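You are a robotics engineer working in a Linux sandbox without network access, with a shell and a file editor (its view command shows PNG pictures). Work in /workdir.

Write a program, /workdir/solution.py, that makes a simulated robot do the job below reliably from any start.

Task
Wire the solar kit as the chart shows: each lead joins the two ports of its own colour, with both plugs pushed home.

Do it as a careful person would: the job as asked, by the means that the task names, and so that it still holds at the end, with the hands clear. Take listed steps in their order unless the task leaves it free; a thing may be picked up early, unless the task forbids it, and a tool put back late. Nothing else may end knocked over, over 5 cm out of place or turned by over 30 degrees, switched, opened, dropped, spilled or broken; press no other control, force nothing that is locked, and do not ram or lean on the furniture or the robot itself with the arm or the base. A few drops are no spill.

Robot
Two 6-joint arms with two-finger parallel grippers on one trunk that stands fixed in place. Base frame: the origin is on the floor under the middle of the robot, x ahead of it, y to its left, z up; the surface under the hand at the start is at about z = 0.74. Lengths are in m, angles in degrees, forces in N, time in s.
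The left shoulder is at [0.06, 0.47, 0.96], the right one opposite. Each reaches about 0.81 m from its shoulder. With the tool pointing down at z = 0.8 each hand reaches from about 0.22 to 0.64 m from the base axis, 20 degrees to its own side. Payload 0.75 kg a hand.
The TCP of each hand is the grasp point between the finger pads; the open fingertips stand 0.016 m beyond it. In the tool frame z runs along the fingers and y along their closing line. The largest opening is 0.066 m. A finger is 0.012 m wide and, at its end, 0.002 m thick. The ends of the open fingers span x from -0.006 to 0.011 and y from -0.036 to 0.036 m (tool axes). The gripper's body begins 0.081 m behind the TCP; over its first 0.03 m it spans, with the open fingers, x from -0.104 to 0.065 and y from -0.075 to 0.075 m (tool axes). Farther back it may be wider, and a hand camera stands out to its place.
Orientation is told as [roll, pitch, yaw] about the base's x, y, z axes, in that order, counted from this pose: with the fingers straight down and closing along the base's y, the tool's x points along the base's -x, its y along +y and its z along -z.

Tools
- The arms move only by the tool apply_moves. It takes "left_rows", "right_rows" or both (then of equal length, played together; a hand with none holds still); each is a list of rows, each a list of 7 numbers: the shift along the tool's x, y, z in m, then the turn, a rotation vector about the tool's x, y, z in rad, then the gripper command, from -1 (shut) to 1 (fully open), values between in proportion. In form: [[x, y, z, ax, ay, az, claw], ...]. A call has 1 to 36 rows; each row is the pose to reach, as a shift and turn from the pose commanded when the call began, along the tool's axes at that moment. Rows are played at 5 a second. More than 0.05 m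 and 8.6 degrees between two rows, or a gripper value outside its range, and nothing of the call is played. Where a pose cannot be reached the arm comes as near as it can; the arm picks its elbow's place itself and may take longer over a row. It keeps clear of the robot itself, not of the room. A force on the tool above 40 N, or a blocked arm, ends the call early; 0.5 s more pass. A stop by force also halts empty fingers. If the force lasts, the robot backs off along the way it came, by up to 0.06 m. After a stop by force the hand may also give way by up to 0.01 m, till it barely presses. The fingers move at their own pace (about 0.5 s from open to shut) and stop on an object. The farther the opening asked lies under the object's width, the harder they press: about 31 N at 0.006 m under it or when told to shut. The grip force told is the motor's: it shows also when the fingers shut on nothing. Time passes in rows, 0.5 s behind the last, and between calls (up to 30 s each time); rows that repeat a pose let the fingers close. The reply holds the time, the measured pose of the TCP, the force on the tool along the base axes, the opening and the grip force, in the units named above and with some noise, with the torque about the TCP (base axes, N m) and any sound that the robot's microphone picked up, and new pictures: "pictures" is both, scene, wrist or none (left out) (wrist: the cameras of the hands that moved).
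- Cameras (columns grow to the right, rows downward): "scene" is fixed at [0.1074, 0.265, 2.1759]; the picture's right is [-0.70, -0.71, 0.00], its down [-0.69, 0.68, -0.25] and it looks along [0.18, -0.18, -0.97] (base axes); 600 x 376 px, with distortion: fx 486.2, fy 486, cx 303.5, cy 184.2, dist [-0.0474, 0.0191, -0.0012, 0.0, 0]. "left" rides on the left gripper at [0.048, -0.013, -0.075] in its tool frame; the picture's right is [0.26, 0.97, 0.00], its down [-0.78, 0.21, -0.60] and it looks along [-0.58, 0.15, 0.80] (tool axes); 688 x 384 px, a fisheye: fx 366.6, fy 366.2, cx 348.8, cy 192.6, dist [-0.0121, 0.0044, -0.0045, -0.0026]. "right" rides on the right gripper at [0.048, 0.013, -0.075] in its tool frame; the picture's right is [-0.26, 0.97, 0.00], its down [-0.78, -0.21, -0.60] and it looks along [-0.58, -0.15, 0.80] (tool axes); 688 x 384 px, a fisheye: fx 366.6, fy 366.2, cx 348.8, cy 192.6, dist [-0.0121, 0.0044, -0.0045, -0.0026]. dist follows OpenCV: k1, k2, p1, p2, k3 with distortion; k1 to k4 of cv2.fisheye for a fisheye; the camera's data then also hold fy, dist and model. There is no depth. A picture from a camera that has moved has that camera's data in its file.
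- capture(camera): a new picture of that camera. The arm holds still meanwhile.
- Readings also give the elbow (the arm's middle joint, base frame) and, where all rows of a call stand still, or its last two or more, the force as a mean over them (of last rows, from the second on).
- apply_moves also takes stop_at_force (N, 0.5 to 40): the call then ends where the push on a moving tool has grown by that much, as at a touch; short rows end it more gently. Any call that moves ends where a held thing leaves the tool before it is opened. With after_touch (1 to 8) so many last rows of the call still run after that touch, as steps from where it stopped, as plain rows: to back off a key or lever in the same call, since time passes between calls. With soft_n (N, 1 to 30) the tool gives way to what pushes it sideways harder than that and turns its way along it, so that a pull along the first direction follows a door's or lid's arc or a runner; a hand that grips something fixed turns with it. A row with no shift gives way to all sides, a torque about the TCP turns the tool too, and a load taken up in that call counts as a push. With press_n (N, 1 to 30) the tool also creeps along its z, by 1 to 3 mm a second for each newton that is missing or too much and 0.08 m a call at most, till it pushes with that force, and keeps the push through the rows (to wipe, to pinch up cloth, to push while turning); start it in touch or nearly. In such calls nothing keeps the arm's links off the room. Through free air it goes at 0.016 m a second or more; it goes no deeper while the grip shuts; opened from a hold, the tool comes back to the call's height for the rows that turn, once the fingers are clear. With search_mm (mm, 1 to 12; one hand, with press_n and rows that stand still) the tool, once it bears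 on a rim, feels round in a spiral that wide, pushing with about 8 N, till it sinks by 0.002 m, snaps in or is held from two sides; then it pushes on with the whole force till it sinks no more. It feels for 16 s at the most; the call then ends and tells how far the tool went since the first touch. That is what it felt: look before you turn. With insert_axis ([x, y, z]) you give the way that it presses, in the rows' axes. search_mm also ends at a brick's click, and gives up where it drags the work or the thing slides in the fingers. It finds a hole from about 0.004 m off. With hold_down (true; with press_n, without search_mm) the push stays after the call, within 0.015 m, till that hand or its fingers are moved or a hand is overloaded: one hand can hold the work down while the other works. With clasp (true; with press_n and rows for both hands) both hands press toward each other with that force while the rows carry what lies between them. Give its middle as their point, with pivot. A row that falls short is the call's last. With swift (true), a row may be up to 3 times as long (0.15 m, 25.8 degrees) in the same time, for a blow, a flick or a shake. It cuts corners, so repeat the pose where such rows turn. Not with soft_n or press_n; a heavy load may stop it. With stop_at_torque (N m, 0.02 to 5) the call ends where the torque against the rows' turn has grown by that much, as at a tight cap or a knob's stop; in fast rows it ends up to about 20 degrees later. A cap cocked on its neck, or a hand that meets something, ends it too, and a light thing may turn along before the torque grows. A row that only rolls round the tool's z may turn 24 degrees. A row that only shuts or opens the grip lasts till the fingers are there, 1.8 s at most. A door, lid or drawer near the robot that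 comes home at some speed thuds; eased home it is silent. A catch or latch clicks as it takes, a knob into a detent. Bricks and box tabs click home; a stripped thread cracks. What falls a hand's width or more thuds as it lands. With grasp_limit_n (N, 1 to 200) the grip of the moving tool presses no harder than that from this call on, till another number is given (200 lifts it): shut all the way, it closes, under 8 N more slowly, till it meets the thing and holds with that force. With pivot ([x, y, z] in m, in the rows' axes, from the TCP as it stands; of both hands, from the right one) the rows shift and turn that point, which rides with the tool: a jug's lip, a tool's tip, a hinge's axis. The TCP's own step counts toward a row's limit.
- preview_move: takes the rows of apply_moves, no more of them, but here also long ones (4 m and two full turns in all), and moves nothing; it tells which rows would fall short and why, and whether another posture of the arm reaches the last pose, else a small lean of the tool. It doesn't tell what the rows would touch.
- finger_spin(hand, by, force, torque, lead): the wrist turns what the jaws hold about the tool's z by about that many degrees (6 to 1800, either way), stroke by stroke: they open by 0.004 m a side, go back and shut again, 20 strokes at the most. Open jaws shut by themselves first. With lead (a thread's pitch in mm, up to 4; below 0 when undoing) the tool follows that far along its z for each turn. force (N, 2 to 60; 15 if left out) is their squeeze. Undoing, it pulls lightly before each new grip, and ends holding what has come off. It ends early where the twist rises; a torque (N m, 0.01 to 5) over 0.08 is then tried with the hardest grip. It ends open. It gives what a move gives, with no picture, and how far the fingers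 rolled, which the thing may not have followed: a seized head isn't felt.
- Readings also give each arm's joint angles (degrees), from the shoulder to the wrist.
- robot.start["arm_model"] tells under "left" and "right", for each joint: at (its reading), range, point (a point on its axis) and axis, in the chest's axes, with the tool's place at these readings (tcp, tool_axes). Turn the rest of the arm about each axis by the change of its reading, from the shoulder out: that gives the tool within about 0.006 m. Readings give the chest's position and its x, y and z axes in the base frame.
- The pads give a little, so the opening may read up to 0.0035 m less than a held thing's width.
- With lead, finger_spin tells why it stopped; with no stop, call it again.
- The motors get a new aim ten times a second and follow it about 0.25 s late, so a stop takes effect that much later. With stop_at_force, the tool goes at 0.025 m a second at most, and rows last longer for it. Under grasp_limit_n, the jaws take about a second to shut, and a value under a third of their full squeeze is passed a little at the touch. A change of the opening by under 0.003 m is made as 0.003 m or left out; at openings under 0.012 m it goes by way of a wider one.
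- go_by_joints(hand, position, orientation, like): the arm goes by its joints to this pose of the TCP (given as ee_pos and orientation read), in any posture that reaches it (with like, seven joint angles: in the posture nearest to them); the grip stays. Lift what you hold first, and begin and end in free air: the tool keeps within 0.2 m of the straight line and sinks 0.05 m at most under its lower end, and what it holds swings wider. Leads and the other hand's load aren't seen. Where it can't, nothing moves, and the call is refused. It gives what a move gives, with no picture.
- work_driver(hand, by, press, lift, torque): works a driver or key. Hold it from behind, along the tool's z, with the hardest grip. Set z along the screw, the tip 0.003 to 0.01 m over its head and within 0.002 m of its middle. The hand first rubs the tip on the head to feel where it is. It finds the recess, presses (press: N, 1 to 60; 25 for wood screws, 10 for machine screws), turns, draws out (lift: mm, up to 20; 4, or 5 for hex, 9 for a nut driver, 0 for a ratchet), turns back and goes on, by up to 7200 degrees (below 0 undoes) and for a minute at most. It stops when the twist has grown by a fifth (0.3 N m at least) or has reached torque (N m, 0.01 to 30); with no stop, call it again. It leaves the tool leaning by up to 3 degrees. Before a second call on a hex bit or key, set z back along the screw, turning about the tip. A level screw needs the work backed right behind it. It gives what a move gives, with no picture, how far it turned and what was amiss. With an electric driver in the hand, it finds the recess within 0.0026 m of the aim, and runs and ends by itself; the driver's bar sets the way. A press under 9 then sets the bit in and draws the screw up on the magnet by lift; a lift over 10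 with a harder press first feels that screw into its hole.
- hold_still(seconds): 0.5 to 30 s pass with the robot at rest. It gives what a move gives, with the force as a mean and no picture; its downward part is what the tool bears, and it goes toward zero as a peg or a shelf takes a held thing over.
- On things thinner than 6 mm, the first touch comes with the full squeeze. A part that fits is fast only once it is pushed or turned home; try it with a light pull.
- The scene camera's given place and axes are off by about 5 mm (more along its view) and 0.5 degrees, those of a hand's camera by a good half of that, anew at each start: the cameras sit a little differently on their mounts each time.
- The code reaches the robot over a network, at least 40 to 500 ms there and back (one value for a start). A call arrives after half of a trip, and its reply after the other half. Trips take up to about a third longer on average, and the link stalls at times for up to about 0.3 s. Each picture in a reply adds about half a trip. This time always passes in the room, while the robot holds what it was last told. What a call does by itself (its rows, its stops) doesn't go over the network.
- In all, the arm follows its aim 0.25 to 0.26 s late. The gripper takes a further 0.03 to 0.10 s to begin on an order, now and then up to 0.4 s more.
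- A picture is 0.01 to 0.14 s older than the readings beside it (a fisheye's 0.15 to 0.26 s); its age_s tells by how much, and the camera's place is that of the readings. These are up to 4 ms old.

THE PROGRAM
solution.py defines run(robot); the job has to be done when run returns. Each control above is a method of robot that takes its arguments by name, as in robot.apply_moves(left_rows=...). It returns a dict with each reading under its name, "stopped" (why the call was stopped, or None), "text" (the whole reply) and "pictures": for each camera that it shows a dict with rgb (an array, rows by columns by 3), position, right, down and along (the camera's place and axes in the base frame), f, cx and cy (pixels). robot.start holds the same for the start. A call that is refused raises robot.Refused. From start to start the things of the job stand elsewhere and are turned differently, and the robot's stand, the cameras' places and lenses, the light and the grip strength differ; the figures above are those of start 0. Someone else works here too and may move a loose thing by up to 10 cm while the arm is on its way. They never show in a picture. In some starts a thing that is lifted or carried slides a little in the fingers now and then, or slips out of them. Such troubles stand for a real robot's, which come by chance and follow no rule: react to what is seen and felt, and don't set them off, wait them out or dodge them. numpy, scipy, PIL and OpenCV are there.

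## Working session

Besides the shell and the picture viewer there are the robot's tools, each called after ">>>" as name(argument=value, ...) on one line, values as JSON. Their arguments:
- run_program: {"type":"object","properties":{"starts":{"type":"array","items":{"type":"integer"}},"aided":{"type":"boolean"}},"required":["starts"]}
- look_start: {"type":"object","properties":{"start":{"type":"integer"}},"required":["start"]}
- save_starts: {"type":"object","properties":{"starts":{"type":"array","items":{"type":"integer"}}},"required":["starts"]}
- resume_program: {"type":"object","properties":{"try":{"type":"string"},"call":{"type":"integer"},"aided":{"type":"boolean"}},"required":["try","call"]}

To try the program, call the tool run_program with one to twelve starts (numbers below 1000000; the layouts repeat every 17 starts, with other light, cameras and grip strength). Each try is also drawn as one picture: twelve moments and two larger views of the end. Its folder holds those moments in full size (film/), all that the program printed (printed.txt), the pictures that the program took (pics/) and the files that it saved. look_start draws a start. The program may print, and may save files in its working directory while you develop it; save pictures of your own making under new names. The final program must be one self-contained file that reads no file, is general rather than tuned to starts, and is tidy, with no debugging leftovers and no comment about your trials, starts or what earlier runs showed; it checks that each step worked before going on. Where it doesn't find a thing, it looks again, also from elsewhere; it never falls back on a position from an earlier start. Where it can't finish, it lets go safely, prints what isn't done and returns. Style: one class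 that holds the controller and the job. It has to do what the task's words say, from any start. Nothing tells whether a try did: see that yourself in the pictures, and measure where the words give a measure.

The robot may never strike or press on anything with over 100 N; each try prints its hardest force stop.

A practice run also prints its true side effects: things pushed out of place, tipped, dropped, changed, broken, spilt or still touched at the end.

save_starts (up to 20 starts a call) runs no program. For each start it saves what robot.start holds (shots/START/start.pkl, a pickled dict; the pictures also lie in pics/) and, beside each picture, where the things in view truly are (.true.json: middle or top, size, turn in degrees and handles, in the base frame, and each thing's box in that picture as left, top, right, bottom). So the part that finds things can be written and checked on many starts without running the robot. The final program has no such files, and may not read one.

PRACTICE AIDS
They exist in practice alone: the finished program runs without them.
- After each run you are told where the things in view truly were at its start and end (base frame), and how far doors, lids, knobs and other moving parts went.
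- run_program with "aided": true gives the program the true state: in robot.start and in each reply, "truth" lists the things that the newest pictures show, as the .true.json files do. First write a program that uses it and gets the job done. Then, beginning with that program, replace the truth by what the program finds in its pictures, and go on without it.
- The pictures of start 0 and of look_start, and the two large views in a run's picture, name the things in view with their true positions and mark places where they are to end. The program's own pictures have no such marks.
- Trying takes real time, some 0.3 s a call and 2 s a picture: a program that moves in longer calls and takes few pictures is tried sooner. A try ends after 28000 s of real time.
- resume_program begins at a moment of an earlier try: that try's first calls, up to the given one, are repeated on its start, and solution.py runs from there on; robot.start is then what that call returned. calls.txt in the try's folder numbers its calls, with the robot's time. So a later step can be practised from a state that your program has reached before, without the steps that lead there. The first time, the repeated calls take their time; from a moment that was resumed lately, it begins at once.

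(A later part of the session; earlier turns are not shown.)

```bash
cd /workdir && ls && wc -l src/*.py && cat src/a_head.py && cat dev/dry.py
```

```text
__pycache__
build.sh
dev
pics
runs
shots
solution.py
src
start0
  323 src/a_head.py
  213 src/a_plug.py
  225 src/b_robot.py
  520 src/b_zjob.py
  119 src/z_dev.py
 1400 total
"""Wire the solar kit: each lead joins the two ports of its own colour.

The hand cameras and the joints are calibrated on the ports' rings. Each plug is then found
on the table, gripped by its sides, measured in the fingers, pushed home and looked at again.
"""
from itertools import product
from types import SimpleNamespace as Record

import cv2
import numpy as np
from scipy import ndimage
from scipy.optimize import least_squares
from scipy.spatial.transform import Rotation

HANDS = ("left", "right")
SIDE = {"left": 1, "right": -1}
JOINTS = [0, 1, 3, 4, 5, 6]
FINGERS_DOWN = np.diag([-1.0, 1.0, -1.0, 1.0])
FULL_OPENING = 0.066
MOST_LAG = np.array([0.02, 0.02, 0.02, 0.05, 0.05, 0.05])
JOINT_STIFFNESS = np.array([70.0, 130.0, 180.0, 55.0, 150.0, 30.0])
MOST_WAIST_TORQUE = 8.0

# The kit's parts (m). A plug's frame lies in the middle of its body, with x toward the pin.
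TABLE = 0.74
PORT_HEIGHT = 0.042
RING_RADIUS = 0.0127
BODY = np.array([0.015, 0.007, 0.007])
ROUNDING = 0.0025
PIN_LENGTH, PIN_RADIUS = 0.010, 0.0024
SLEEVE_LENGTH, SLEEVE_RADII = 0.010, (0.0045, 0.0032)
PIN_TIP = np.array([BODY[0] + PIN_LENGTH, 0, 0])
LEAD_REACH = 0.40
LYING = TABLE + BODY[2]
TABLE_BACK, TABLE_HALF_WIDTH = 0.2, 0.58
WOOD = (167, 121, 75)
COLOURS = {
    "yellow": (200, 156, 28), "red": (175, 48, 38), "white": (205, 196, 182),
    "orange": (195, 97, 32), "green": (52, 122, 59), "blue": (58, 88, 150),
    "purple": (108, 56, 130),
}
LABEL = {colour: index for index, colour in enumerate(COLOURS)}
LEAST_TINT = {"yellow": 6, "red": 11, "white": 6, "orange": 3, "green": 11, "blue": 12, "purple": 7}
CONTROLLER_HALF_WIDTH = 0.14
STAND_FRONT = 0.19
OBSTACLE_TOPS = (0.945, 0.915, 0.845, 0.85)
GRIPPER_CORNERS = np.array([
    (x, side * y, z, 1) for side in (-1, 1) for z in (-0.081, -0.135)
    for x, y in ((-0.104, 0.025), (-0.03, 0.075), (0.03, 0.075), (0.065, 0.04))])

# Camera stations for the left hand, mirrored for the right: x, y, z, lean, yaw and roll.
STATIONS = [(0.36, 0.33, 0.92, 22, 0, 0), (0.42, 0.40, 0.87, 20, -20, 12),
            (0.43, 0.30, 0.84, 30, 25, -15), (0.42, 0.24, 0.88, 36, -5, 20),
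            (0.44, 0.16, 0.85, 38, 20, -10), (0.42, 0.10, 0.84, 18, -20, 0),
            (0.45, 0.05, 0.86, 38, 0, 15)]
TRAVEL_HEIGHT = 0.87
TOW_LIMIT = 0.53
GRIP_POINT = (-0.004, 0, 0.012)
LEANS = (47, 44, 40, 35, 30, 26)
NARROW_OPENING = 0.025
FINGERTIP = (-0.002, 0, 0.016)
# Strokes toward a port: how far short of home each ends, and the share of its miss that is learnt.
APPROACH = ((0.046, 1), (0.027, 0.7), (0.020, 0.5), (0.0155, 0.5), (0.012, 0.5), (0.0095, 0.5))
PIN_DEPTH = 0.007
PUSH_FORCES = (7, 12, 16, 20, 23, 26, 29)
PULL_FORCES = (12, 20, 27, 33, 39, 45)

# How far a plug may be from where it is expected, along and about its own axes.
DOUBT_LYING = np.r_[0.005, 0.005, 0.0015, np.radians([2, 3, 10])]
DOUBT_PROPPED = np.r_[0.004, 0.004, 0.003, np.radians([12, 7, 10])]
DOUBT_HELD = np.r_[0.003, 0.0015, 0.003, np.radians([1.5, 6, 1.5])]
DOUBT_SEATED = np.r_[0.005, 0.0005, 0.0005, np.radians([4, 1, 1])]


class Trouble(Exception):
    """A step did not work."""


# ---------------------------------------------------------------- geometry

def frame(position=(0, 0, 0), turn=(0, 0, 0)):
    """Pose from a position and a rotation vector."""
    pose = np.eye(4)
    pose[:3, :3] = cv2.Rodrigues(np.array(turn, float))[0]
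    pose[:3, 3] = position
    return pose


def turned(roll=0.0, pitch=0.0, yaw=0.0, at=(0, 0, 0)):
    """Pose from angles in degrees about the fixed x, y and z axes."""
    return frame(at, Rotation.from_euler("xyz", [roll, pitch, yaw], degrees=True).as_rotvec())


def inverse(pose):
    back = np.eye(4)
    back[:3, :3] = pose[:3, :3].T
    back[:3, 3] = -pose[:3, :3].T @ pose[:3, 3]
    return back


def carried(pose, points):
    return np.asarray(points) @ pose[:3, :3].T + pose[:3, 3]


def gap(goal, pose):
    """Shift and rotation vector, in the base's axes, that take pose to goal."""
    turn = Rotation.from_matrix(goal[:3, :3] @ pose[:3, :3].T).as_rotvec()
    return np.r_[goal[:3, 3] - pose[:3, 3], turn]


def distance(first, second):
    return np.linalg.norm(first[:3, 3] - second[:3, 3])


def nudged(pose, step):
    """The pose after a shift, or a shift and a turn, in the base's axes."""
    moved = pose.copy()
    moved[:3, 3] += step[:3]
    if len(step) > 3:
        moved[:3, :3] = frame(turn=step[3:])[:3, :3] @ pose[:3, :3]
    return moved


def unit(vectors):
    return vectors / np.linalg.norm(vectors, axis=-1, keepdims=True)


def swivel(axis, angles):
    """Rotation matrices about one axis."""
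    cross, angle = np.cross(np.eye(3), axis), np.asarray(angles)[..., None, None]
    return np.eye(3) + np.sin(angle) * cross + (1 - np.cos(angle)) * (cross @ cross)


def angle_about(axis, first, second):
    return np.arctan2(np.cross(first, second) @ axis,
                      (first * second).sum(-1) - (first @ axis) * (second @ axis))


def shifted(pose, x=0.0, y=0.0, z=0.0):
    """The pose, or a stack of poses, after a shift along its own axes."""
    return pose @ frame((x, y, z))


def raised(pose, height):
    return frame((0, 0, height)) @ pose


def heading(pose):
    return np.degrees(np.arctan2(pose[1, 0], pose[0, 0]))


def lean_of(hold):
    return np.degrees(np.arctan2(hold[0, 2], -hold[2, 2]))


def hand_pose(position, lean, yaw=0.0, roll=0.0):
    """Tool pose with the fingers leaning forward from straight down by lean degrees."""
    return turned(roll, 0, yaw, position) @ turned(pitch=-lean) @ FINGERS_DOWN


# ---------------------------------------------------------------- arms

def read_arm(model, chest):
    tool = np.eye(4)
    tool[:3, :3] = Rotation.from_matrix(np.array(model["tool_axes"]).T).as_matrix()
    tool[:3, 3] = np.add(model["tcp"], chest)
    return Record(at=np.radians(model["at"])[JOINTS], range=np.radians(model["range"])[JOINTS],
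                  points=np.array(model["point"])[JOINTS] + chest,
                  axes=unit(np.array(model["axis"])[JOINTS]), tool=tool)


def links(arm, angles):
    """How each link has moved from the model's posture; angles may be a stack of postures."""
    change = np.asarray(angles) - arm.at
    moved, chain = np.eye(4), []
    for index, (axis, point) in enumerate(zip(arm.axes, arm.points)):
        joint = np.tile(np.eye(4), change.shape[:-1] + (1, 1))
        joint[..., :3, :3] = swivel(axis, change[..., index])
        joint[..., :3, 3] = point - joint[..., :3, :3] @ point
        moved = moved @ joint
        chain.append(moved)
    return chain


def tool_at(arm, angles):
    return links(arm, angles)[-1] @ arm.tool


def solve_joints(arm, goals):
    """Joint angles for a tool pose or a stack of them, elbow up; NaN where out of reach."""
    motion = goals @ inverse(arm.tool)
    shoulder, elbow, wrist = arm.points[[1, 2, 4]]
    upper, fore = np.linalg.norm([elbow - shoulder, wrist - elbow], axis=1)
    centre = (motion @ np.r_[wrist, 1])[..., :3] - shoulder
    angles = np.tile(arm.at, centre.shape[:-1] + (1,))

    def before(joint, vectors):
        return np.einsum("...ij,...i->...j", links(arm, angles)[joint - 1][..., :3, :3], vectors)

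    def bent(joint, vector):
        return swivel(arm.axes[joint], angles[..., joint] - arm.at[joint]) @ vector

    angles[..., 0] += angle_about(arm.axes[0], wrist - shoulder, centre)
    cosine = ((centre ** 2).sum(-1) - upper ** 2 - fore ** 2) / (2 * upper * fore)
    angles[..., 2] += np.arccos(np.where(np.abs(cosine) < 1, cosine, np.nan))
    angles[..., 2] -= angle_about(arm.axes[2], elbow - shoulder, wrist - elbow)
    angles[..., 1] += angle_about(arm.axes[1], elbow - shoulder + bent(2, wrist - elbow),
                                  before(1, centre))
    pointing = before(3, motion[..., :3, :3] @ arm.axes[5])
    angles[..., 4] = np.arccos(np.clip(pointing @ arm.axes[3], -1, 1))
    angles[..., 3] += angle_about(arm.axes[3], bent(4, arm.axes[5]), pointing)
    angles[..., 5] += angle_about(arm.axes[5], arm.axes[4],
                                  before(5, motion[..., :3, :3] @ arm.axes[4]))
    return (angles + np.pi) % (2 * np.pi) - np.pi


def levers(arm, angles, point):
    """How a point on the tool moves with each joint."""
    return np.array([np.cross(link[:3, :3] @ axis, point - carried(link, centre))
                     for link, axis, centre in zip(links(arm, angles), arm.axes, arm.points)])


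def joint_margin(arm, angles):
    """Degrees left to the nearest joint stop, stretched elbow or straight wrist."""
    lowest = np.maximum(arm.range[:, 0], np.radians([-180, -180, 25, -180, 5, -180]))
    margin = np.minimum(angles - lowest, arm.range[:, 1] - angles).min(-1)
    return np.nan_to_num(np.degrees(margin), nan=-180)


# ---------------------------------------------------------------- pictures

def project(view, points):
    """Pixels of base-frame points in a hand camera's fisheye picture."""
    local = (np.asarray(points) - view.pose[:3, 3]) @ view.pose[:3, :3]
    radius = np.hypot(local[..., 0], local[..., 1]) + 1e-12
    angle = np.minimum(np.arctan2(radius, local[..., 2]), 1.3)
    bent = angle * np.polyval(view.lens, angle ** 2)
    return local[..., :2] * (bent / radius)[..., None] * view.focal + view.middle


def rays(view, pixels):
    """Base-frame directions of a hand camera's pixels."""
    flat = (np.asarray(pixels, float) - view.middle) / view.focal
    bent = np.linalg.norm(flat, axis=-1, keepdims=True) + 1e-12
    angle = bent
    for _ in range(6):
        angle = bent / np.polyval(view.lens, angle ** 2)
    return np.concatenate([flat / bent * np.sin(angle), np.cos(angle)], -1) @ view.pose[:3, :3].T


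def in_picture(view, pixels):
    return ((pixels > 1) & (pixels < np.flip(view.rgb.shape[:2]) - 2)).all(-1)


def sample(image, pixels):
    """The image's values at these pixels; zero outside it."""
    grid = np.asarray(pixels, np.float32)
    flat = grid if grid.ndim == 3 else grid.reshape(1, -1, 2)
    values = cv2.remap(image, flat[..., 0], flat[..., 1], cv2.INTER_LINEAR)
    return values.reshape(grid.shape[:-1] + image.shape[2:])


def chroma(rgb):
    """Colour with the brightness taken out."""
    rgb = np.asarray(rgb, np.float32) + 4
    return rgb / rgb.sum(-1, keepdims=True)


def colour_name(rgb):
    """The lead colour nearest in hue, or white where there is little hue."""
    hue, saturation, _ = cv2.cvtColor(np.float32([[rgb, *COLOURS.values()]]), cv2.COLOR_RGB2HSV)[0].T
    if saturation[0] < 0.33 and not 190 < hue[0] < 330:
        return "white"
    apart = np.abs((hue[1:] - hue[0] + 180) % 360 - 180) + 360 * (saturation[1:] < 0.33)
    return list(COLOURS)[apart.argmin()]


def fit_circle(points):
    terms = np.c_[2 * points, np.ones(len(points))]
    *middle, rest = np.linalg.lstsq(terms, (points ** 2).sum(1), rcond=None)[0]
    radius = np.sqrt(rest + np.dot(middle, middle))
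    return np.array(middle), radius, np.abs(np.linalg.norm(points - middle, axis=1) - radius)


def find_rings(view, face):
    """Whole port rings in a picture. The ports lie in the yz plane of the pose face."""
    axes, eye = face[:3, :3], view.pose[:3, 3]
    light = cv2.GaussianBlur(view.rgb.max(2), (0, 0), 0.7)
    angles = np.linspace(0, 2 * np.pi, 48, endpoint=False)
    spokes = np.c_[np.cos(angles), np.sin(angles)]
    scale = np.linspace(0.72, 1.3, 40)

    def toward(flat):
        return np.concatenate([np.ones(flat.shape[:-1] + (1,)), flat], -1) @ axes.T

    rings = []
    for level in np.geomspace(45, 190, 10):
        outlines, tree = cv2.findContours((light > level).astype(np.uint8), cv2.RETR_CCOMP,
                                          cv2.CHAIN_APPROX_NONE)
        for outline, (_, _, hole, parent) in zip(outlines, tree[0] if outlines else []):
            if parent >= 0 or hole < 0 or not 40 < len(outline) < 500:
                continue
            ahead = rays(view, outline[:, 0]) @ axes
            if ahead[:, 0].min() < 0.45:
                continue
            middle, radius, error = fit_circle(ahead[:, 1:] / ahead[:, :1])
            if error.mean() > 0.06 * radius or any(
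                    np.linalg.norm(middle - ring.flat) < radius for ring in rings):
                continue
            for _ in range(2):
                flat = middle + radius * scale[None, :, None] * spokes[:, None]
                colours = sample(view.rgb, project(view, eye + toward(flat)))
                colour = np.median(colours[:, :4], (0, 1))
                profile = colours[..., colour.argmax()]
                half = (profile[:, :4].mean(1) + profile[:, -12:].min(1)) / 2
                edge = [np.interp(-h, np.maximum.accumulate(-p), scale)
                        for h, p in zip(half, profile)]
                middle, radius, error = fit_circle(middle + radius * np.c_[edge] * spokes)
            hub = sample(light, project(view, eye + toward(middle + 0.4 * radius * spokes)))
            if error.max() < 0.07 * radius and np.median(hub) < 0.75 * colour.max():
                rings.append(Record(flat=middle, rgb=colour, ray=unit(toward(middle)),
                                    place=eye + toward(middle) * RING_RADIUS / radius))
    return rings
# kinematic dry run with stubbed vision: python dev/dry.py START...
exec(open('/workdir/dev/env.py').read())
import traceback
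PORTS=[('yellow',385),('red',277),('white',185),('yellow',108),('red',72),('white',36),('orange',0),('green',-36),('blue',-72),('purple',-108),('orange',-175),('green',-255),('blue',-337),('purple',-412)]
class Refused(Exception): pass
class Dry:
    Refused=Refused
    def __init__(s,i):
        s.start=load(i); s.rng=r=np.random.default_rng(i); chest=np.array(s.start['chest position'])
        s.arm={h:read_arm(s.start['arm_model'][h],chest) for h in HANDS}
        s.q={h:np.radians(s.start[h+'_joint angles'])[JOINTS] for h in HANDS}; s.pose={h:tool_at(s.arm[h],s.q[h]) for h in HANDS}
        s.open={h:0.066 for h in HANDS}; s.t=0; s.n=0; s.pics=0; s.held={}; s.plugs=[]; s.notes=[]
        s.face=turned(yaw=r.uniform(-1.5,1.5),at=(r.uniform(0.525,0.555),0,0.782)); s.mid=r.uniform(-0.025,0.025)
        s.ports=[Record(colour=c,along=y/1000+s.mid) for c,y in PORTS]
        for c,y in zip(('green','yellow','purple','white','red','blue','orange'),np.linspace(0.39,-0.39,7)):
            base=turned(yaw=r.uniform(-28,28),at=(r.uniform(0.38,0.48),y+r.uniform(-0.05,0.05),LYING))
            a,b=[Record(colour=c,pose=shifted(base,y=d),seated=False) for d in (0.03,-0.03)]; a.mate=b; b.mate=a; s.plugs+=[a,b]
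    def reply(s,text='',stopped=None):
        r=dict(t=s.t,text=text,stopped=stopped)
        for h in HANDS:
            q=np.zeros(7); q[JOINTS]=np.degrees(s.q[h]); p=s.pose[h]
            r.update({h+'_joint angles':q,h+'_ee_pos':p[:3,3],h+'_orientation':Rotation.from_matrix((p@FINGERS_DOWN)[:3,:3]).as_euler('xyz',degrees=True),h+'_force':np.zeros(3),h+'_opening':s.open[h]})
        return r
    def apply_moves(s,**k):
        text=''; s.n+=1
        for h in HANDS:
            rows=k.get(h+'_rows')
            if not rows: continue
            assert len(rows)<=36; P=[s.pose[h]]+[s.pose[h]@frame(r[:3],r[3:6]) for r in rows]
            for a,b in zip(P,P[1:]):
                g=gap(b,a)
                if np.linalg.norm(g[:3])>0.05 or np.linalg.norm(g[3:])>np.radians(8.6): raise Refused('step too long')
            Q=solve_joints(s.arm[h],np.array(P)); bad=np.isnan(Q).any(1)|(Q<s.arm[h].range[:,0]).any(1)|(Q>s.arm[h].range[:,1]).any(1)
            if bad.any(): s.notes.append('%d rows unreachable %s %s'%(bad.sum(),h,np.round(P[bad.argmax()][:3,3],3)))
            if np.nan_to_num(np.abs(np.diff(Q,axis=0))).max()>0.6: s.notes.append('joint jump %s %s %s'%(h,np.round(P[-1][:3,3],3),[f.name for f in traceback.extract_stack()[-7:-2]]))
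            s.pose[h]=P[-1]; s.q[h]=Q[-1] if not bad[-1] else s.q[h]; want=(rows[-1][6]+1)/2*0.066
            if want<0.01 and h not in s.held:
                p=min(s.plugs,key=lambda p:distance(p.pose,s.pose[h]))
                if distance(p.pose,s.pose[h])<0.03: s.held[h]=(p,inverse(s.pose[h])@p.pose)
            if want>0.016 and h in s.held:
                p,_=s.held.pop(h)
                if not p.seated:
                    d=p.mate.pose[:3,3]-p.pose[:3,3]; p.pose=turned(yaw=heading(p.pose)-np.clip(d[1]*90,-35,35)*s.rng.uniform(0.5,1.2),at=(*p.pose[:2,3],LYING))
            s.open[h]=0.0129 if h in s.held else want
            if h in s.held:
                p,rel=s.held[h]
                for T in P:
                    p.pose=T@rel; d=p.mate.pose[:3,3]-p.pose[:3,3]; L=np.linalg.norm(d)
                    if L>0.40:
                        if p.mate.seated: s.notes.append('CORD TAUT %s %.3f'%(p.colour,L))
                        else: p.mate.pose=turned(yaw=np.clip(np.degrees(np.arctan2(d[1],d[0])),-80,80)+s.rng.uniform(-10,10),at=(*(p.pose[:2,3]+d[:2]*0.40/L),LYING))
        s.t+=0.5+0.2*len(rows or k['left_rows'])+0.4
        return s.reply(text)
def patch(w,D):
    def look(hand,at_ports=False):
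        D.pics+=1; return Record(hand=hand,tool=D.pose[hand])
    def survey(): 
        w.face=D.face; w.ports=[Record(colour=p.colour,along=p.along,index=i,seen=3,roll=0,grip=None,home=False) for i,p in enumerate(D.ports)]; w.middle=D.mid; D.pics+=14; D.t+=33
    def push(hand,port,aim):
        p=D.held[hand][0]; p.seated=True; w.press(hand,port,0,aim,0); D.t+=8; return True,0.0,aim
    def find_plugs(view,front,seated):
        c=carried(view.tool,(-0.07,0,0.17))
        return [Record(colour=p.colour,pose=p.pose.copy(),score=1.0,crowding=0.0) for p in D.plugs if not p.seated and np.linalg.norm(p.pose[:3,3]-c)<0.17]
    def fit_plug(view,colour,guess,doubt):
        p=min((p for p in D.plugs if p.colour==colour),key=lambda p:distance(p.pose,guess))
        return Record(colour=colour,pose=p.pose.copy(),score=float(distance(p.pose,guess)<0.008))
    w.look=look; w.survey_kit=survey; w.push=push
    globals().update(find_plugs=find_plugs,fit_plug=fit_plug,labels_at=lambda v,p:-np.ones(p.shape[:-1]))
    for name in ('pick','lay_down','tow','insert'):
        def wrap(f=getattr(w,name),name=name):
            def g(*a,**k):
                if name=='pick': D.story.append('%s%s(%.0f,%.0f,%.0f)L%.0f'%(a[1].hand[0].upper(),a[0].colour[:3],*(a[0].pose[:2,3]*100),heading(a[0].pose),lean_of(a[1].hold)))
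                elif name=='lay_down': D.story.append('lay(%.0f,%.0f,%.0f)'%(*(a[1][:2,3]*100),heading(a[1])))
                r=f(*a,**k)
                if name=='tow': D.story.append('tow%.0f'%(w.held_pose(a[0])[1,3]*100))
                if name=='insert': D.story.append('>%.0f;'%(a[1].along*100))
                return r
            return g
        setattr(w,name,wrap())
if __name__=='__main__':
  for i in map(int,[a for a in sys.argv[1:] if a!='-v']):
    D=Dry(i); D.story=[]; w=SolarKitWiring(D); patch(w,D); t=time.process_time()
    try: w.run()
    except Exception: traceback.print_exc()
    print('start',i,'mid %.0f'%(D.mid*1000),'seated',sum(p.seated for p in D.plugs),'picks',sum(s[0] in 'LR' for s in D.story),'t %.0f calls %d pics %d cpu %.0f'%(D.t,D.n,D.pics,time.process_time()-t),D.notes[:6])
    if '-v' in sys.argv: print(' '.join(D.story))
```

```bash
cd /workdir && cat src/b_zjob.py
```

```text
    def survey_kit(self):
        """Look at the ports from many sides, which calibrates both arms, till all are known."""
        routes = {"left": STATIONS, "right": STATIONS[:1] + STATIONS[:0:-1]}
        for aside in (0.0, 0.025, -0.015):
            for stations in zip(*routes.values()):
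                self.move({hand: [hand_pose((x, SIDE[hand] * (y + aside), z), lean,
                                            SIDE[hand] * yaw, SIDE[hand] * roll)]
                           for hand, (x, y, z, lean, yaw, roll) in zip(HANDS, stations)}, rest=2)
                for hand in HANDS:
                    self.look(hand, at_ports=True)
            sure = [port for colour in COLOURS for port in self.ports_of(colour) if port.seen > 1]
            if len(sure) == 2 * len(COLOURS):
                break
        if len(sure) < len(COLOURS):
            raise Trouble("the kit's ports were not found")
        self.middle = np.median([port.along for port in sure])

    def ports_of(self, colour):
        """The two ports of a colour, from left to right."""
        ports = sorted((port for port in self.ports if port.colour == colour),
                       key=lambda port: -port.seen)
        return sorted(ports[:2], key=lambda port: -port.along)

    def home(self, port, roll=None):
        """The pose of a plug that is pushed home in a port."""
        return self.face @ turned(port.roll if roll is None else roll, at=(-BODY[0], port.along, 0))

    # ------------------------------------------------------------ getting about

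    def travel(self, hand, *goals):
        """Up, across and down to the goals, with the other hand out of the way."""
        other = HANDS[hand == "left"]
        if SIDE[hand] * (goals[-1][1, 3] - self.goal[other][1, 3]) < 0.38:
            self.park(other)
        self.lag[hand] = np.zeros(6)
        start = self.pose(hand)
        route = [shifted(start, z=-0.04)] if start[2, 3] < TABLE + 0.04 else []
        for pose in (route[0] if route else start).copy(), goals[0].copy():
            pose[0, 3] = min(pose[0, 3], self.face[0, 3] - 0.06)
            pose[2, 3] = max(pose[2, 3], TRAVEL_HEIGHT)
            route.append(pose)
        self.stroke(hand, *self.reachable(hand, route), *goals,
                    pace=0.027 if hand in self.held else 0.042)

    def park(self, hand):
        self.travel(hand, hand_pose((0.35, SIDE[hand] * 0.44, 0.92), 0))

    # ------------------------------------------------------------ finding plugs

    def scan(self, place, slant=0.0):
        """Look down on a place on the table and note the plugs that lie there."""
        options = []
        for hand, yaw, back in product(HANDS, (0, -20, 20, -40, 40), (0.07, 0.10, 0.04)):
            pose = shifted(hand_pose((*place[:2], LYING), 0, yaw), back, -SIDE[hand] * 0.02, -0.17)
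            pose[0, 3] = np.clip(pose[0, 3], 0.26, self.face[0, 3] - 0.1)
            cost = distance(pose, self.goal[hand]) + abs(yaw - slant) / 100 + 8 * abs(back - 0.07)
            options.append((self.margin(hand, pose) < 3, cost, hand, pose))
        *_, hand, pose = min(options, key=lambda option: option[:2])
        self.opening[hand] = FULL_OPENING
        self.travel(hand, pose)
        view = self.look(hand)
        seated = [Record(colour=port.colour, pose=self.home(port))
                  for port in self.ports if port.grip]
        view.plugs = find_plugs(view, self.face[0, 3], seated)
        for plug in view.plugs:
            plug.aside = np.linalg.norm(plug.pose[:2, 3] - place[:2])
        self.loose = view.plugs + [
            old for old in self.loose
            if all(new.colour != old.colour or distance(new.pose, old.pose) > 0.03
                   for new in view.plugs)]
        return view

    def find(self, colour):
        """The loose plugs of a colour as they lie now; the second may stay hidden."""
        filled = [port for port in self.ports_of(colour) if port.grip]
        wanted = 2 - len(filled)
        known = [plug for plug in self.loose if plug.colour == colour][:wanted]
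        hints = [plug.pose[:2, 3] for plug in known]
        if hints and np.ptp(hints, axis=0).max() < 0.12:
            hints = [np.mean(hints, 0)]
        likely = np.mean(hints, 0) if hints else np.array([0.42, filled[0].along if filled else 0])
        elsewhere = [np.array([0.42, y]) for y in np.arange(-0.48, 0.5, 0.12)
                     if all(abs(y - port.along) < LEAD_REACH + 0.08 for port in filled)]
        elsewhere.sort(key=lambda place: np.linalg.norm(place - likely))
        looks = [(place, 0) for place in hints + elsewhere[:3]]
        looks += [(place, slant) for place in hints for slant in (-40, 40)]
        looks += [(place, 0) for place in elsewhere[3:]]
        looks += [(place - (0.1, 0), 40 * np.sign(place[1])) for place in elsewhere]
        found = []
        for count, (place, slant) in enumerate(looks, 1):
            plugs = [plug for plug in self.scan(place, slant).plugs if plug.colour == colour]
            if plugs and min(plug.aside for plug in plugs) > 0.07:
                place = max(plugs, key=lambda plug: plug.score).pose[:2, 3]
                plugs = [plug for plug in self.scan(place, slant).plugs if plug.colour == colour]
            found += [plug for plug in plugs if (plug.aside < 0.07 or plug.score > 0.75)
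                      and all(distance(plug.pose, other.pose) > 0.012 for other in found)]
            if len(found) >= wanted or (found and count > len(hints)):
                found = sorted(found, key=lambda plug: -plug.score)[:wanted]
                known.sort(key=lambda plug: -distance(plug.pose, found[0].pose))
                self.loose = (found + known)[:wanted] + [
                    plug for plug in self.loose if plug.colour != colour]
                return found
        raise Trouble(f"no loose {colour} plug was found")

    def shut_in(self, plug):
        """Whether the kit or a seated plug leaves the fingers no room at a lying plug."""
        behind = shifted(plug.pose, -0.02)[:2, 3]
        return carried(inverse(self.face), plug.pose[:3, 3])[0] > -0.018 or any(
            np.linalg.norm(shifted(self.home(port), -0.02)[:2, 3] - behind) < 0.035
            for port in self.ports if port.grip)

    # ------------------------------------------------------------ planning

    def grip(self, hand, poses, lean, turn=0, twist=0, tilt=0):
        """A way to grip plugs at these poses, and its worth. A plug gripped askew lines up."""
        hold, askew = hand_pose(GRIP_POINT, lean, turn), turned(tilt, 0, twist)
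        grasp = poses @ askew @ hold
        margin = self.margin_along(hand, shifted(grasp, z=-0.05), grasp)
        cost = 0.15 * abs(lean - 44) + turn / 60 + 0.4 * abs(twist) + 0.5 * abs(tilt)
        return Record(hand=hand, hold=hold, askew=askew, opening=NARROW_OPENING + 0.0004 * abs(twist),
                      worth=np.where(margin > 2, np.minimum(margin, 10) - cost, -np.inf))

    def roll_for(self, hand, hold, port):
        """The roll about the pin that suits the arm best at a port, and its worth."""
        rolls = np.arange(-30, 31, 10)
        homes = np.array([self.home(port, roll) for roll in rolls])
        margin = self.margin_along(hand, shifted(homes, -0.075) @ hold, homes @ hold)
        pushing = joint_margin(self.arm[hand], self.posture(hand, shifted(homes, 0.015) @ hold))
        margin = np.minimum(margin, pushing)
        worth = np.where(margin > 3, np.minimum(margin, 12) - 0.15 * np.abs(rolls), -np.inf)
        return rolls[worth.argmax()], worth.max()

    def direct_grips(self, poses, port):
        """Grips with which plugs at these poses can go straight into the port."""
        options = []
        for hand, lean in product(HANDS, LEANS):
            _, onward = self.roll_for(hand, hand_pose(GRIP_POINT, lean - 2), port)
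            for twist in (0, -9, 9) if onward > -np.inf else ():
                options.append(self.grip(hand, poses, lean, twist=twist))
                options[-1].worth += onward
        return options

    def direct_grip(self, plug, port):
        best = max(self.direct_grips(plug.pose, port), key=lambda grip: grip.worth)
        return best if best.worth > -np.inf else None

    # ------------------------------------------------------------ handling a plug

    def close_on(self, hand, plug, hold, askew=np.eye(4)):
        """Bring the open fingers down along their own line and grip the plug by its sides."""
        for back in (0.026, 0.010, 0):
            self.stroke(hand, shifted(plug.pose @ askew @ hold, z=-back))
            self.settle(hand, 0.6)
        self.set_fingers(hand, 0.0)
        if self.reading[hand + "_opening"] < 0.003:
            raise Trouble(f"the fingers missed the {plug.colour} plug")
        self.held[hand] = Record(colour=plug.colour, hold=hold.copy())
        self.held[hand].hold[[0, 2], 3] = (inverse(plug.pose) @ self.pose(hand))[[0, 2], 3]
        return 0.0115 < self.reading[hand + "_opening"] < 0.0145

    def pick(self, plug, grip):
        """Look at a lying plug from close by and grip it."""
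        hand = grip.hand
        above = turned(yaw=heading(plug.pose), at=plug.pose[:3, 3]) @ grip.askew @ grip.hold
        self.opening[hand] = grip.opening
        self.travel(hand, *self.reachable(hand, [shifted(above, z=-0.09)]), shifted(above, z=-0.05))
        self.settle(hand)
        seen = best_fit(self.look(hand), plug.colour, plug.pose, DOUBT_LYING,
                        propped(plug.pose, plug.eye), DOUBT_PROPPED)
        if seen.score < 0.5:
            raise Trouble(f"the {plug.colour} plug is not where it was")
        seen.pose = turned(yaw=heading(seen.pose), at=seen.pose[:3, 3])
        seen.pose[2, 3] = max(seen.pose[2, 3], LYING)
        square = self.close_on(hand, seen, grip.hold, grip.askew)
        self.loose = [other for other in self.loose if other is not plug]
        if not square:
            raise Trouble(f"the {plug.colour} plug is not squarely in the fingers")

    def held_pose(self, hand):
        return self.pose(hand) @ inverse(self.held[hand].hold)

    def measure_hold(self, hand, at_ports=False):
        """Look how the plug sits in the fingers."""
        held = self.held[hand]
        if self.reading[hand + "_opening"] < 0.008:
            raise Trouble(f"the {held.colour} plug has slipped out")
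        view = self.look(hand, at_ports)
        slid = [self.held_pose(hand) @ turned(pitch=pitch, at=(x, 0, 0))
                for x, pitch in product((-0.006, 0, 0.006), (-20, 0, 20))]
        plug = best_fit(view, held.colour, self.held_pose(hand), DOUBT_HELD, slid, DOUBT_HELD)
        if plug.score < 0.5:
            raise Trouble(f"the {held.colour} plug has slipped")
        held.hold = inverse(plug.pose) @ self.pose(hand)

    def let_go(self, hand):
        """Open the fingers and draw them back along their own line."""
        self.set_fingers(hand, NARROW_OPENING)
        self.held.pop(hand, None)
        away = [shifted(self.pose(hand), z=-0.055), raised(self.pose(hand), 0.04)]
        self.move({hand: self.reachable(hand, away)[:1]}, pace=0.015, rest=1)

    def lay_down(self, hand, spot):
        held = self.held[hand]
        self.travel(hand, raised(spot, 0.04) @ held.hold)
        self.settle(hand)
        self.measure_hold(hand)
        self.stroke(hand, raised(spot, 0.015) @ held.hold)
        self.settle(hand, 0.6)
        self.stroke(hand, raised(spot, 0.001) @ held.hold)
        self.let_go(hand)
        self.loose.insert(0, Record(colour=held.colour, pose=spot))

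    def give_up(self, hand):
        """Set down what a hand holds a little farther from the kit, and open the fingers."""
        if hand in self.held:
            pose, lowered = self.pose(hand), self.pose(hand)
            places = np.arange(0.3, self.face[0, 3] - 0.09, 0.02)
            for x in places[np.abs(places - pose[0, 3] + 0.06).argsort()]:
                lowered[[0, 2], 3] = x, LYING + GRIP_POINT[2] + 0.008
                route = [raised(lowered, 0.025), lowered]
                if self.margin_along(hand, *route) > 0 and self.reading[hand + "_opening"] > 0.002:
                    self.move({hand: route}, pace=0.012, rest=1)
                    break
            self.loose.insert(0, Record(colour=self.held[hand].colour, pose=self.held_pose(hand)))
        if self.opening[hand] < NARROW_OPENING:
            self.let_go(hand)

    def tow(self, hand, mate, far):
        """Carry the held plug as near to y = far as it goes, so that its cord draws its mate."""
        start = self.held_pose(hand)[1, 3]
        spots = np.array([turned(yaw=yaw, at=(x, y, TRAVEL_HEIGHT))
                          for y in np.linspace(np.clip(far, -TOW_LIMIT, TOW_LIMIT), start, 30)
                          for yaw in np.sign(far - start) * np.array([0, 30, 60])
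                          for x in (0.37, 0.42, 0.33)])
        spot = spots[(self.margin(hand, spots @ self.held[hand].hold) > 5).argmax()]
        self.travel(hand, spot @ self.held[hand].hold)
        slack = LEAD_REACH - distance(spot, mate.pose)
        if slack < 0:
            mate.pose = nudged(mate.pose, slack * unit((mate.pose - spot)[:3, 3]) * (1, 1, 0))

    # ------------------------------------------------------------ pushing a plug home

    def pin_at(self, hand, port):
        """How far the held pin is short of home, and how far across the port's axis."""
        x, *across = carried(inverse(self.home(port)) @ self.held_pose(hand), PIN_TIP) - PIN_TIP
        return -x, np.array(across)

    def holding(self, hand, port, short, across=(0, 0)):
        """The tool's pose that holds the plug there."""
        return shifted(self.home(port), -short, *across) @ self.held[hand].hold

    def press(self, hand, port, short, across, force):
        """Push along the pin, by aiming each soft joint as far on as that force bends it."""
        arm, (ahead, aside) = self.arm[hand], self.face[:3, :2].T
        angles = solve_joints(arm, self.holding(hand, port, short, across))
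        lever = levers(arm, angles, carried(self.held_pose(hand), PIN_TIP))
        waist = force * lever[0] @ ahead
        excess = waist - np.clip(waist, -MOST_WAIST_TORQUE, MOST_WAIST_TORQUE)
        load = force * ahead - aside * excess / (lever[0] @ aside)
        return self.move({hand: [tool_at(arm, angles + lever @ load / JOINT_STIFFNESS)]}, 0.008, 1)

    def line_up(self, hand, port, aim):
        """Bring the pin into the port's mouth in ever shorter strokes."""
        for count, (short, share) in enumerate(APPROACH + 2 * APPROACH[-1:], 1):
            self.stroke(hand, self.holding(hand, port, short, aim), pace=0.009)
            self.settle(hand, share)
            short, across = self.pin_at(hand, port)
            if count >= len(APPROACH) and np.linalg.norm(across - aim) < 0.0013:
                break
        if short > 2 * PIN_DEPTH or np.linalg.norm(across - aim) > 0.003:
            raise Trouble(f"something holds the {port.colour} plug back")
        self.stroke(hand, self.holding(hand, port, PIN_DEPTH - 0.001, aim))

    def push(self, hand, port, aim, patience):
        """Push ever harder till the plug snaps in. A pin on the rim gets only so much force.

        The push tends to tip the plug's rear up, so the hand is held down against that."""
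        self.snapped, start = False, None
        short, across = self.pin_at(hand, port)
        for force in PUSH_FORCES:
            steer = aim + (across - aim) * (0.5, -0.5) - (0, 0.0005)
            free = self.press(hand, port, short - 0.001, steer, force)
            before, (short, across) = short, self.pin_at(hand, port)
            start = short if start is None else start
            on_rim = force >= patience and short > max(PIN_DEPTH - 0.003, start - 0.002)
            bound = before - short < 0.0004 and np.linalg.norm(self.reading[hand + "_force"]) > 34
            if self.snapped or not free or on_rim or bound or across[1] - aim[1] > 0.003:
                break
        self.press(hand, port, short, across, 0)
        return self.snapped

    def is_started(self, hand, port):
        """Whether the held plug is so far and so straight in the port that it stays there."""
        if self.pin_at(hand, port)[0] > PIN_DEPTH / 2:
            return False
        self.measure_hold(hand)
        slope = (inverse(self.home(port)) @ self.held_pose(hand))[2, 0]
        return self.pin_at(hand, port)[0] < PIN_DEPTH - 0.002 and abs(slope) < 0.11

    def draw_out(self, hand, port):
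        """Pull the held plug back, ever harder, till its pin is clear of the port."""
        for force in PULL_FORCES:
            self.press(hand, port, self.pin_at(hand, port)[0] + 0.003, (0, 0), -force)
            if self.reading[hand + "_opening"] < 0.008:
                break
            if self.pin_at(hand, port)[0] > 2 * PIN_DEPTH:
                port.grip, port.home = None, False
                return self.stroke(hand, self.holding(hand, port, 0.05), pace=0.015)
        self.leave(hand, port, port.home)
        raise Trouble(f"the {port.colour} plug would not come out")

    def insert(self, hand, port):
        """Line the held plug up with the port and push it in; after a miss, try beside it."""
        held, misses = self.held[hand], []
        port.roll, _ = self.roll_for(hand, held.hold, port)
        for patience in (16, 16, 20, 20, 26, 26):
            self.travel(hand, raised(self.holding(hand, port, 0.09), 0.03),
                        self.holding(hand, port, 0.075))
            self.settle(hand)
            self.measure_hold(hand, at_ports=True)
            port.roll, worth = self.roll_for(hand, held.hold, port)
            if worth == -np.inf or not -0.005 < carried(held.hold, FINGERTIP)[0] < BODY[0]:
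                raise Trouble(f"the {held.colour} plug sits badly in the fingers")
            aim = next_aim(misses)
            self.line_up(hand, port, aim)
            misses.append(self.pin_at(hand, port)[1])
            snapped = self.push(hand, port, aim, patience)
            if snapped or self.is_started(hand, port):
                return self.leave(hand, port, snapped)
            self.draw_out(hand, port)
        raise Trouble(f"the {held.colour} plug did not find its hole")

    def leave(self, hand, port, home):
        """Let go of a plug in its port, and see that it stays."""
        port.grip = Record(hand=hand, hold=hand_pose(GRIP_POINT, lean_of(self.held[hand].hold)))
        port.home = home
        self.let_go(hand)
        self.check(port)

    def check(self, port):
        """Look whether a plug is in the port, and how deep; in doubt, look from farther off."""
        hand, home, fits = port.grip.hand, self.home(port), []
        while True:
            view = self.look(hand)
            fits.append(best_fit(view, port.colour, home, DOUBT_SEATED, [shifted(home, -0.005)],
                                 DOUBT_SEATED))
            bare = any(np.linalg.norm(ring.place - carried(home, (BODY[0], 0, 0))) < 0.015
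                       for ring in find_rings(view, self.face))
            if bare or fits[-1].score > 0.5 or len(fits) > 1:
                break
            self.stroke(hand, raised(self.pose(hand), 0.04))
        plug = max(fits, key=lambda fit: fit.score)
        if bare or plug.score < 0.33:
            self.loose.insert(0, Record(colour=port.colour, pose=shifted(home, -0.04)))
            port.grip, port.home = None, False
            raise Trouble(f"a {port.colour} plug has come out")
        short = -(inverse(home) @ plug.pose)[0, 3]
        port.home &= short < 0.003 or plug.score < 0.5
        return Record(colour=port.colour, pose=shifted(home, -np.clip(short, 0, PIN_DEPTH)))

    def inspect(self, port):
        """Go to a seated plug and look at it."""
        hand, grasp = port.grip.hand, self.home(port) @ port.grip.hold
        self.opening[hand] = NARROW_OPENING
        self.travel(hand, *self.reachable(hand, [shifted(grasp, z=-0.09)]), shifted(grasp, z=-0.055))
        self.settle(hand)
        return self.check(port)

    def take_seated(self, port):
        """Grip a plug that is in its port."""
        hand = port.grip.hand
        if not self.close_on(hand, self.inspect(port), port.grip.hold):
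            self.let_go(hand)
            raise Trouble(f"a cord is in the way of the {port.colour} plug")
        return hand

    def push_again(self, port):
        """A plug that is gripped askew binds in its port; a new grip frees it."""
        hand = self.take_seated(port)
        if self.push(hand, port, np.zeros(2), 20):
            return self.leave(hand, port, True)
        self.draw_out(hand, port)
        self.insert(hand, port)

    # ------------------------------------------------------------ the job

    def relay(self, plug, mate, port):
        """Lay a plug on a free spot from which a hand can take it to its port."""
        spots = np.array([turned(yaw=yaw, at=(x, y, LYING)) for yaw in (-40, -20, 0, 20, 40)
                          for x in np.arange(0.32, self.face[0, 3] - 0.08, 0.02)
                          for y in np.arange(*np.sort([-0.1, 0.3] * np.sign([port.along])), 0.015)])
        for other in self.ports_of(plug.colour):
            if other.grip:
                away = np.linalg.norm((spots - self.home(other))[:, :3, 3], axis=1)
                spots = spots[away < LEAD_REACH - 0.04]
        onward = -25 * np.abs(spots[:, 1, 3] - port.along)
        for swing, least in ((0, -np.inf), (25 * np.sign(port.along), -8)):
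            grips = self.direct_grips(spots @ turned(yaw=swing), port)
            onward += np.max([grip.worth for grip in grips], 0).clip(least) / 2
        ways = []
        for hand, lean, turn in product(HANDS, (44, 35, 26, 13, 0), (0, 180)):
            grip = max((self.grip(hand, plug.pose, lean, turn, twist, tilt)
                        for twist, tilt in product((0, -9, 9), (0, -25, 25))),
                       key=lambda grip: grip.worth)
            if grip.worth > -np.inf:
                margin = self.margin_along(hand, raised(spots @ grip.hold, 0.04), spots @ grip.hold)
                ways.append((grip, grip.worth + onward + np.where(margin > 2, margin, -np.inf).clip(max=10)))
        worth = np.array([worth for _, worth in ways])
        if not np.isfinite(worth).any():
            raise Trouble(f"no hand can take the {plug.colour} plug")
        middle = np.median(spots[worth.max(0) > worth.max() - 6, 1, 3])
        worth -= 150 * clutter(self.scan(np.array([0.39, middle])), spots)
        worth -= 300 * (np.abs(spots[:, 1, 3] - middle) - 0.09).clip(0)
        way, spot = np.unravel_index(worth.argmax(), worth.shape)
        grip, spot = ways[way][0], spots[spot]
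        self.pick(plug, grip)
        if mate and distance(mate.pose, spot) > LEAD_REACH - 0.1:
            self.tow(grip.hand, mate, 0.2 * np.sign(port.along))
        self.lay_down(grip.hand, spot)

    def mate_of(self, colour, plug=None):
        """The other loose plug of a lead, where it was last seen."""
        return next((other for other in self.loose if other.colour == colour and other is not plug),
                    None)

    def free_lead(self, port):
        """Unplug a lead again, to draw its other plug into the open by the cord."""
        hand = self.take_seated(port)
        self.draw_out(hand, port)
        mate = self.mate_of(port.colour) or Record(pose=self.home(port))
        self.tow(hand, mate, SIDE[hand] * (TOW_LIMIT if SIDE[hand] * mate.pose[1, 3] < 0.16 else -0.2))
        self.insert(hand, port)

    def advance(self, colour, troubles):
        """Take one plug of a lead to its port, or nearer to it. The farther port comes first."""
        ports = [port for port in self.ports_of(colour) if not port.home]
        for port in ports:
            if port.grip:
                return self.push_again(port)
        if len(ports) == 1 and troubles % 3 == 2:
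            return self.free_lead(next(port for port in self.ports_of(colour) if port.home))
        plugs = self.find(colour)
        middle = np.mean([plug.pose[1, 3] for plug in self.loose if plug.colour == colour])
        ports.sort(key=lambda port: -abs(port.along - middle))
        if middle * ports[-1].along > 0 and abs(ports[0].along - middle) > LEAD_REACH - 0.13:
            ports.reverse()
        port, *other = ports
        plugs.sort(key=lambda plug: plug.crowding - 0.2 * bool(self.direct_grip(plug, port))
                   + abs(plug.pose[1, 3] - port.along) / 2, reverse=troubles % 2 == 1)
        plug = min(plugs, key=self.shut_in)
        if self.shut_in(plug) and troubles < 2:
            raise Trouble(f"the {colour} plug lies too near the kit")
        grip, mate = self.direct_grip(plug, port), self.mate_of(colour, plug)
        if not grip:
            return self.relay(plug, mate, port)
        self.pick(plug, grip)
        if mate and other:
            side = SIDE[grip.hand]
            way = side * (other[0].along - mate.pose[1, 3])
            if way > 0.15 or way > 0 and not self.direct_grip(mate, other[0]):
                self.tow(grip.hand, mate, other[0].along + side * LEAD_REACH)
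        self.insert(grip.hand, port)

    def attempt(self, step, *arguments):
        """Do a step, and free the hands if it goes wrong. Tells whether it went well."""
        try:
            step(*arguments)
        except Trouble as trouble:
            print(trouble)
            for hand in HANDS:
                self.give_up(hand)
            return False
        return True

    def is_wired(self, colour):
        return sum(port.home for port in self.ports_of(colour)) == 2

    def wire(self, colour):
        troubles = 0
        for _ in range(9):
            if self.is_wired(colour):
                break
            before = sum(port.home for port in self.ports)
            freeing = troubles % 3 == 2
            troubles += not self.attempt(self.advance, colour, troubles) or freeing
            if sum(port.home for port in self.ports) > before:
                troubles = 0

    def way(self, colour):
        """How far a lead lies from its ports."""
        places = [plug.pose[1, 3] for plug in self.loose if plug.colour == colour] or [1.0]
        return abs(np.median(places) - np.mean([port.along for port in self.ports_of(colour)]))

    def wire_all(self, order):
        """Wire the leads, look at every plug again, and go back to what is left."""
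        for _ in range(3):
            for colour in order:
                self.wire(colour)
            for port in sorted(self.ports, key=lambda port: port.along):
                if port.grip:
                    self.attempt(self.inspect, port)
            if all(map(self.is_wired, order)):
                break

    def run(self):
        if self.attempt(self.survey_kit):
            for y in (0.0, 0.2, 0.4, -0.2, -0.4):
                self.attempt(self.scan, np.array([0.42, y]))
            # Leads that stay near their place come first: wired, they cannot be dragged along.
            self.wire_all(sorted((colour for colour in COLOURS if len(self.ports_of(colour)) == 2),
                                 key=self.way))
            for hand in HANDS:
                self.attempt(self.park, hand)
        left = [colour for colour in COLOURS if not self.is_wired(colour)]
        print("Not wired: " + ", ".join(left) if left else "All leads are wired.")


def run(robot):
    SolarKitWiring(robot).run()
```

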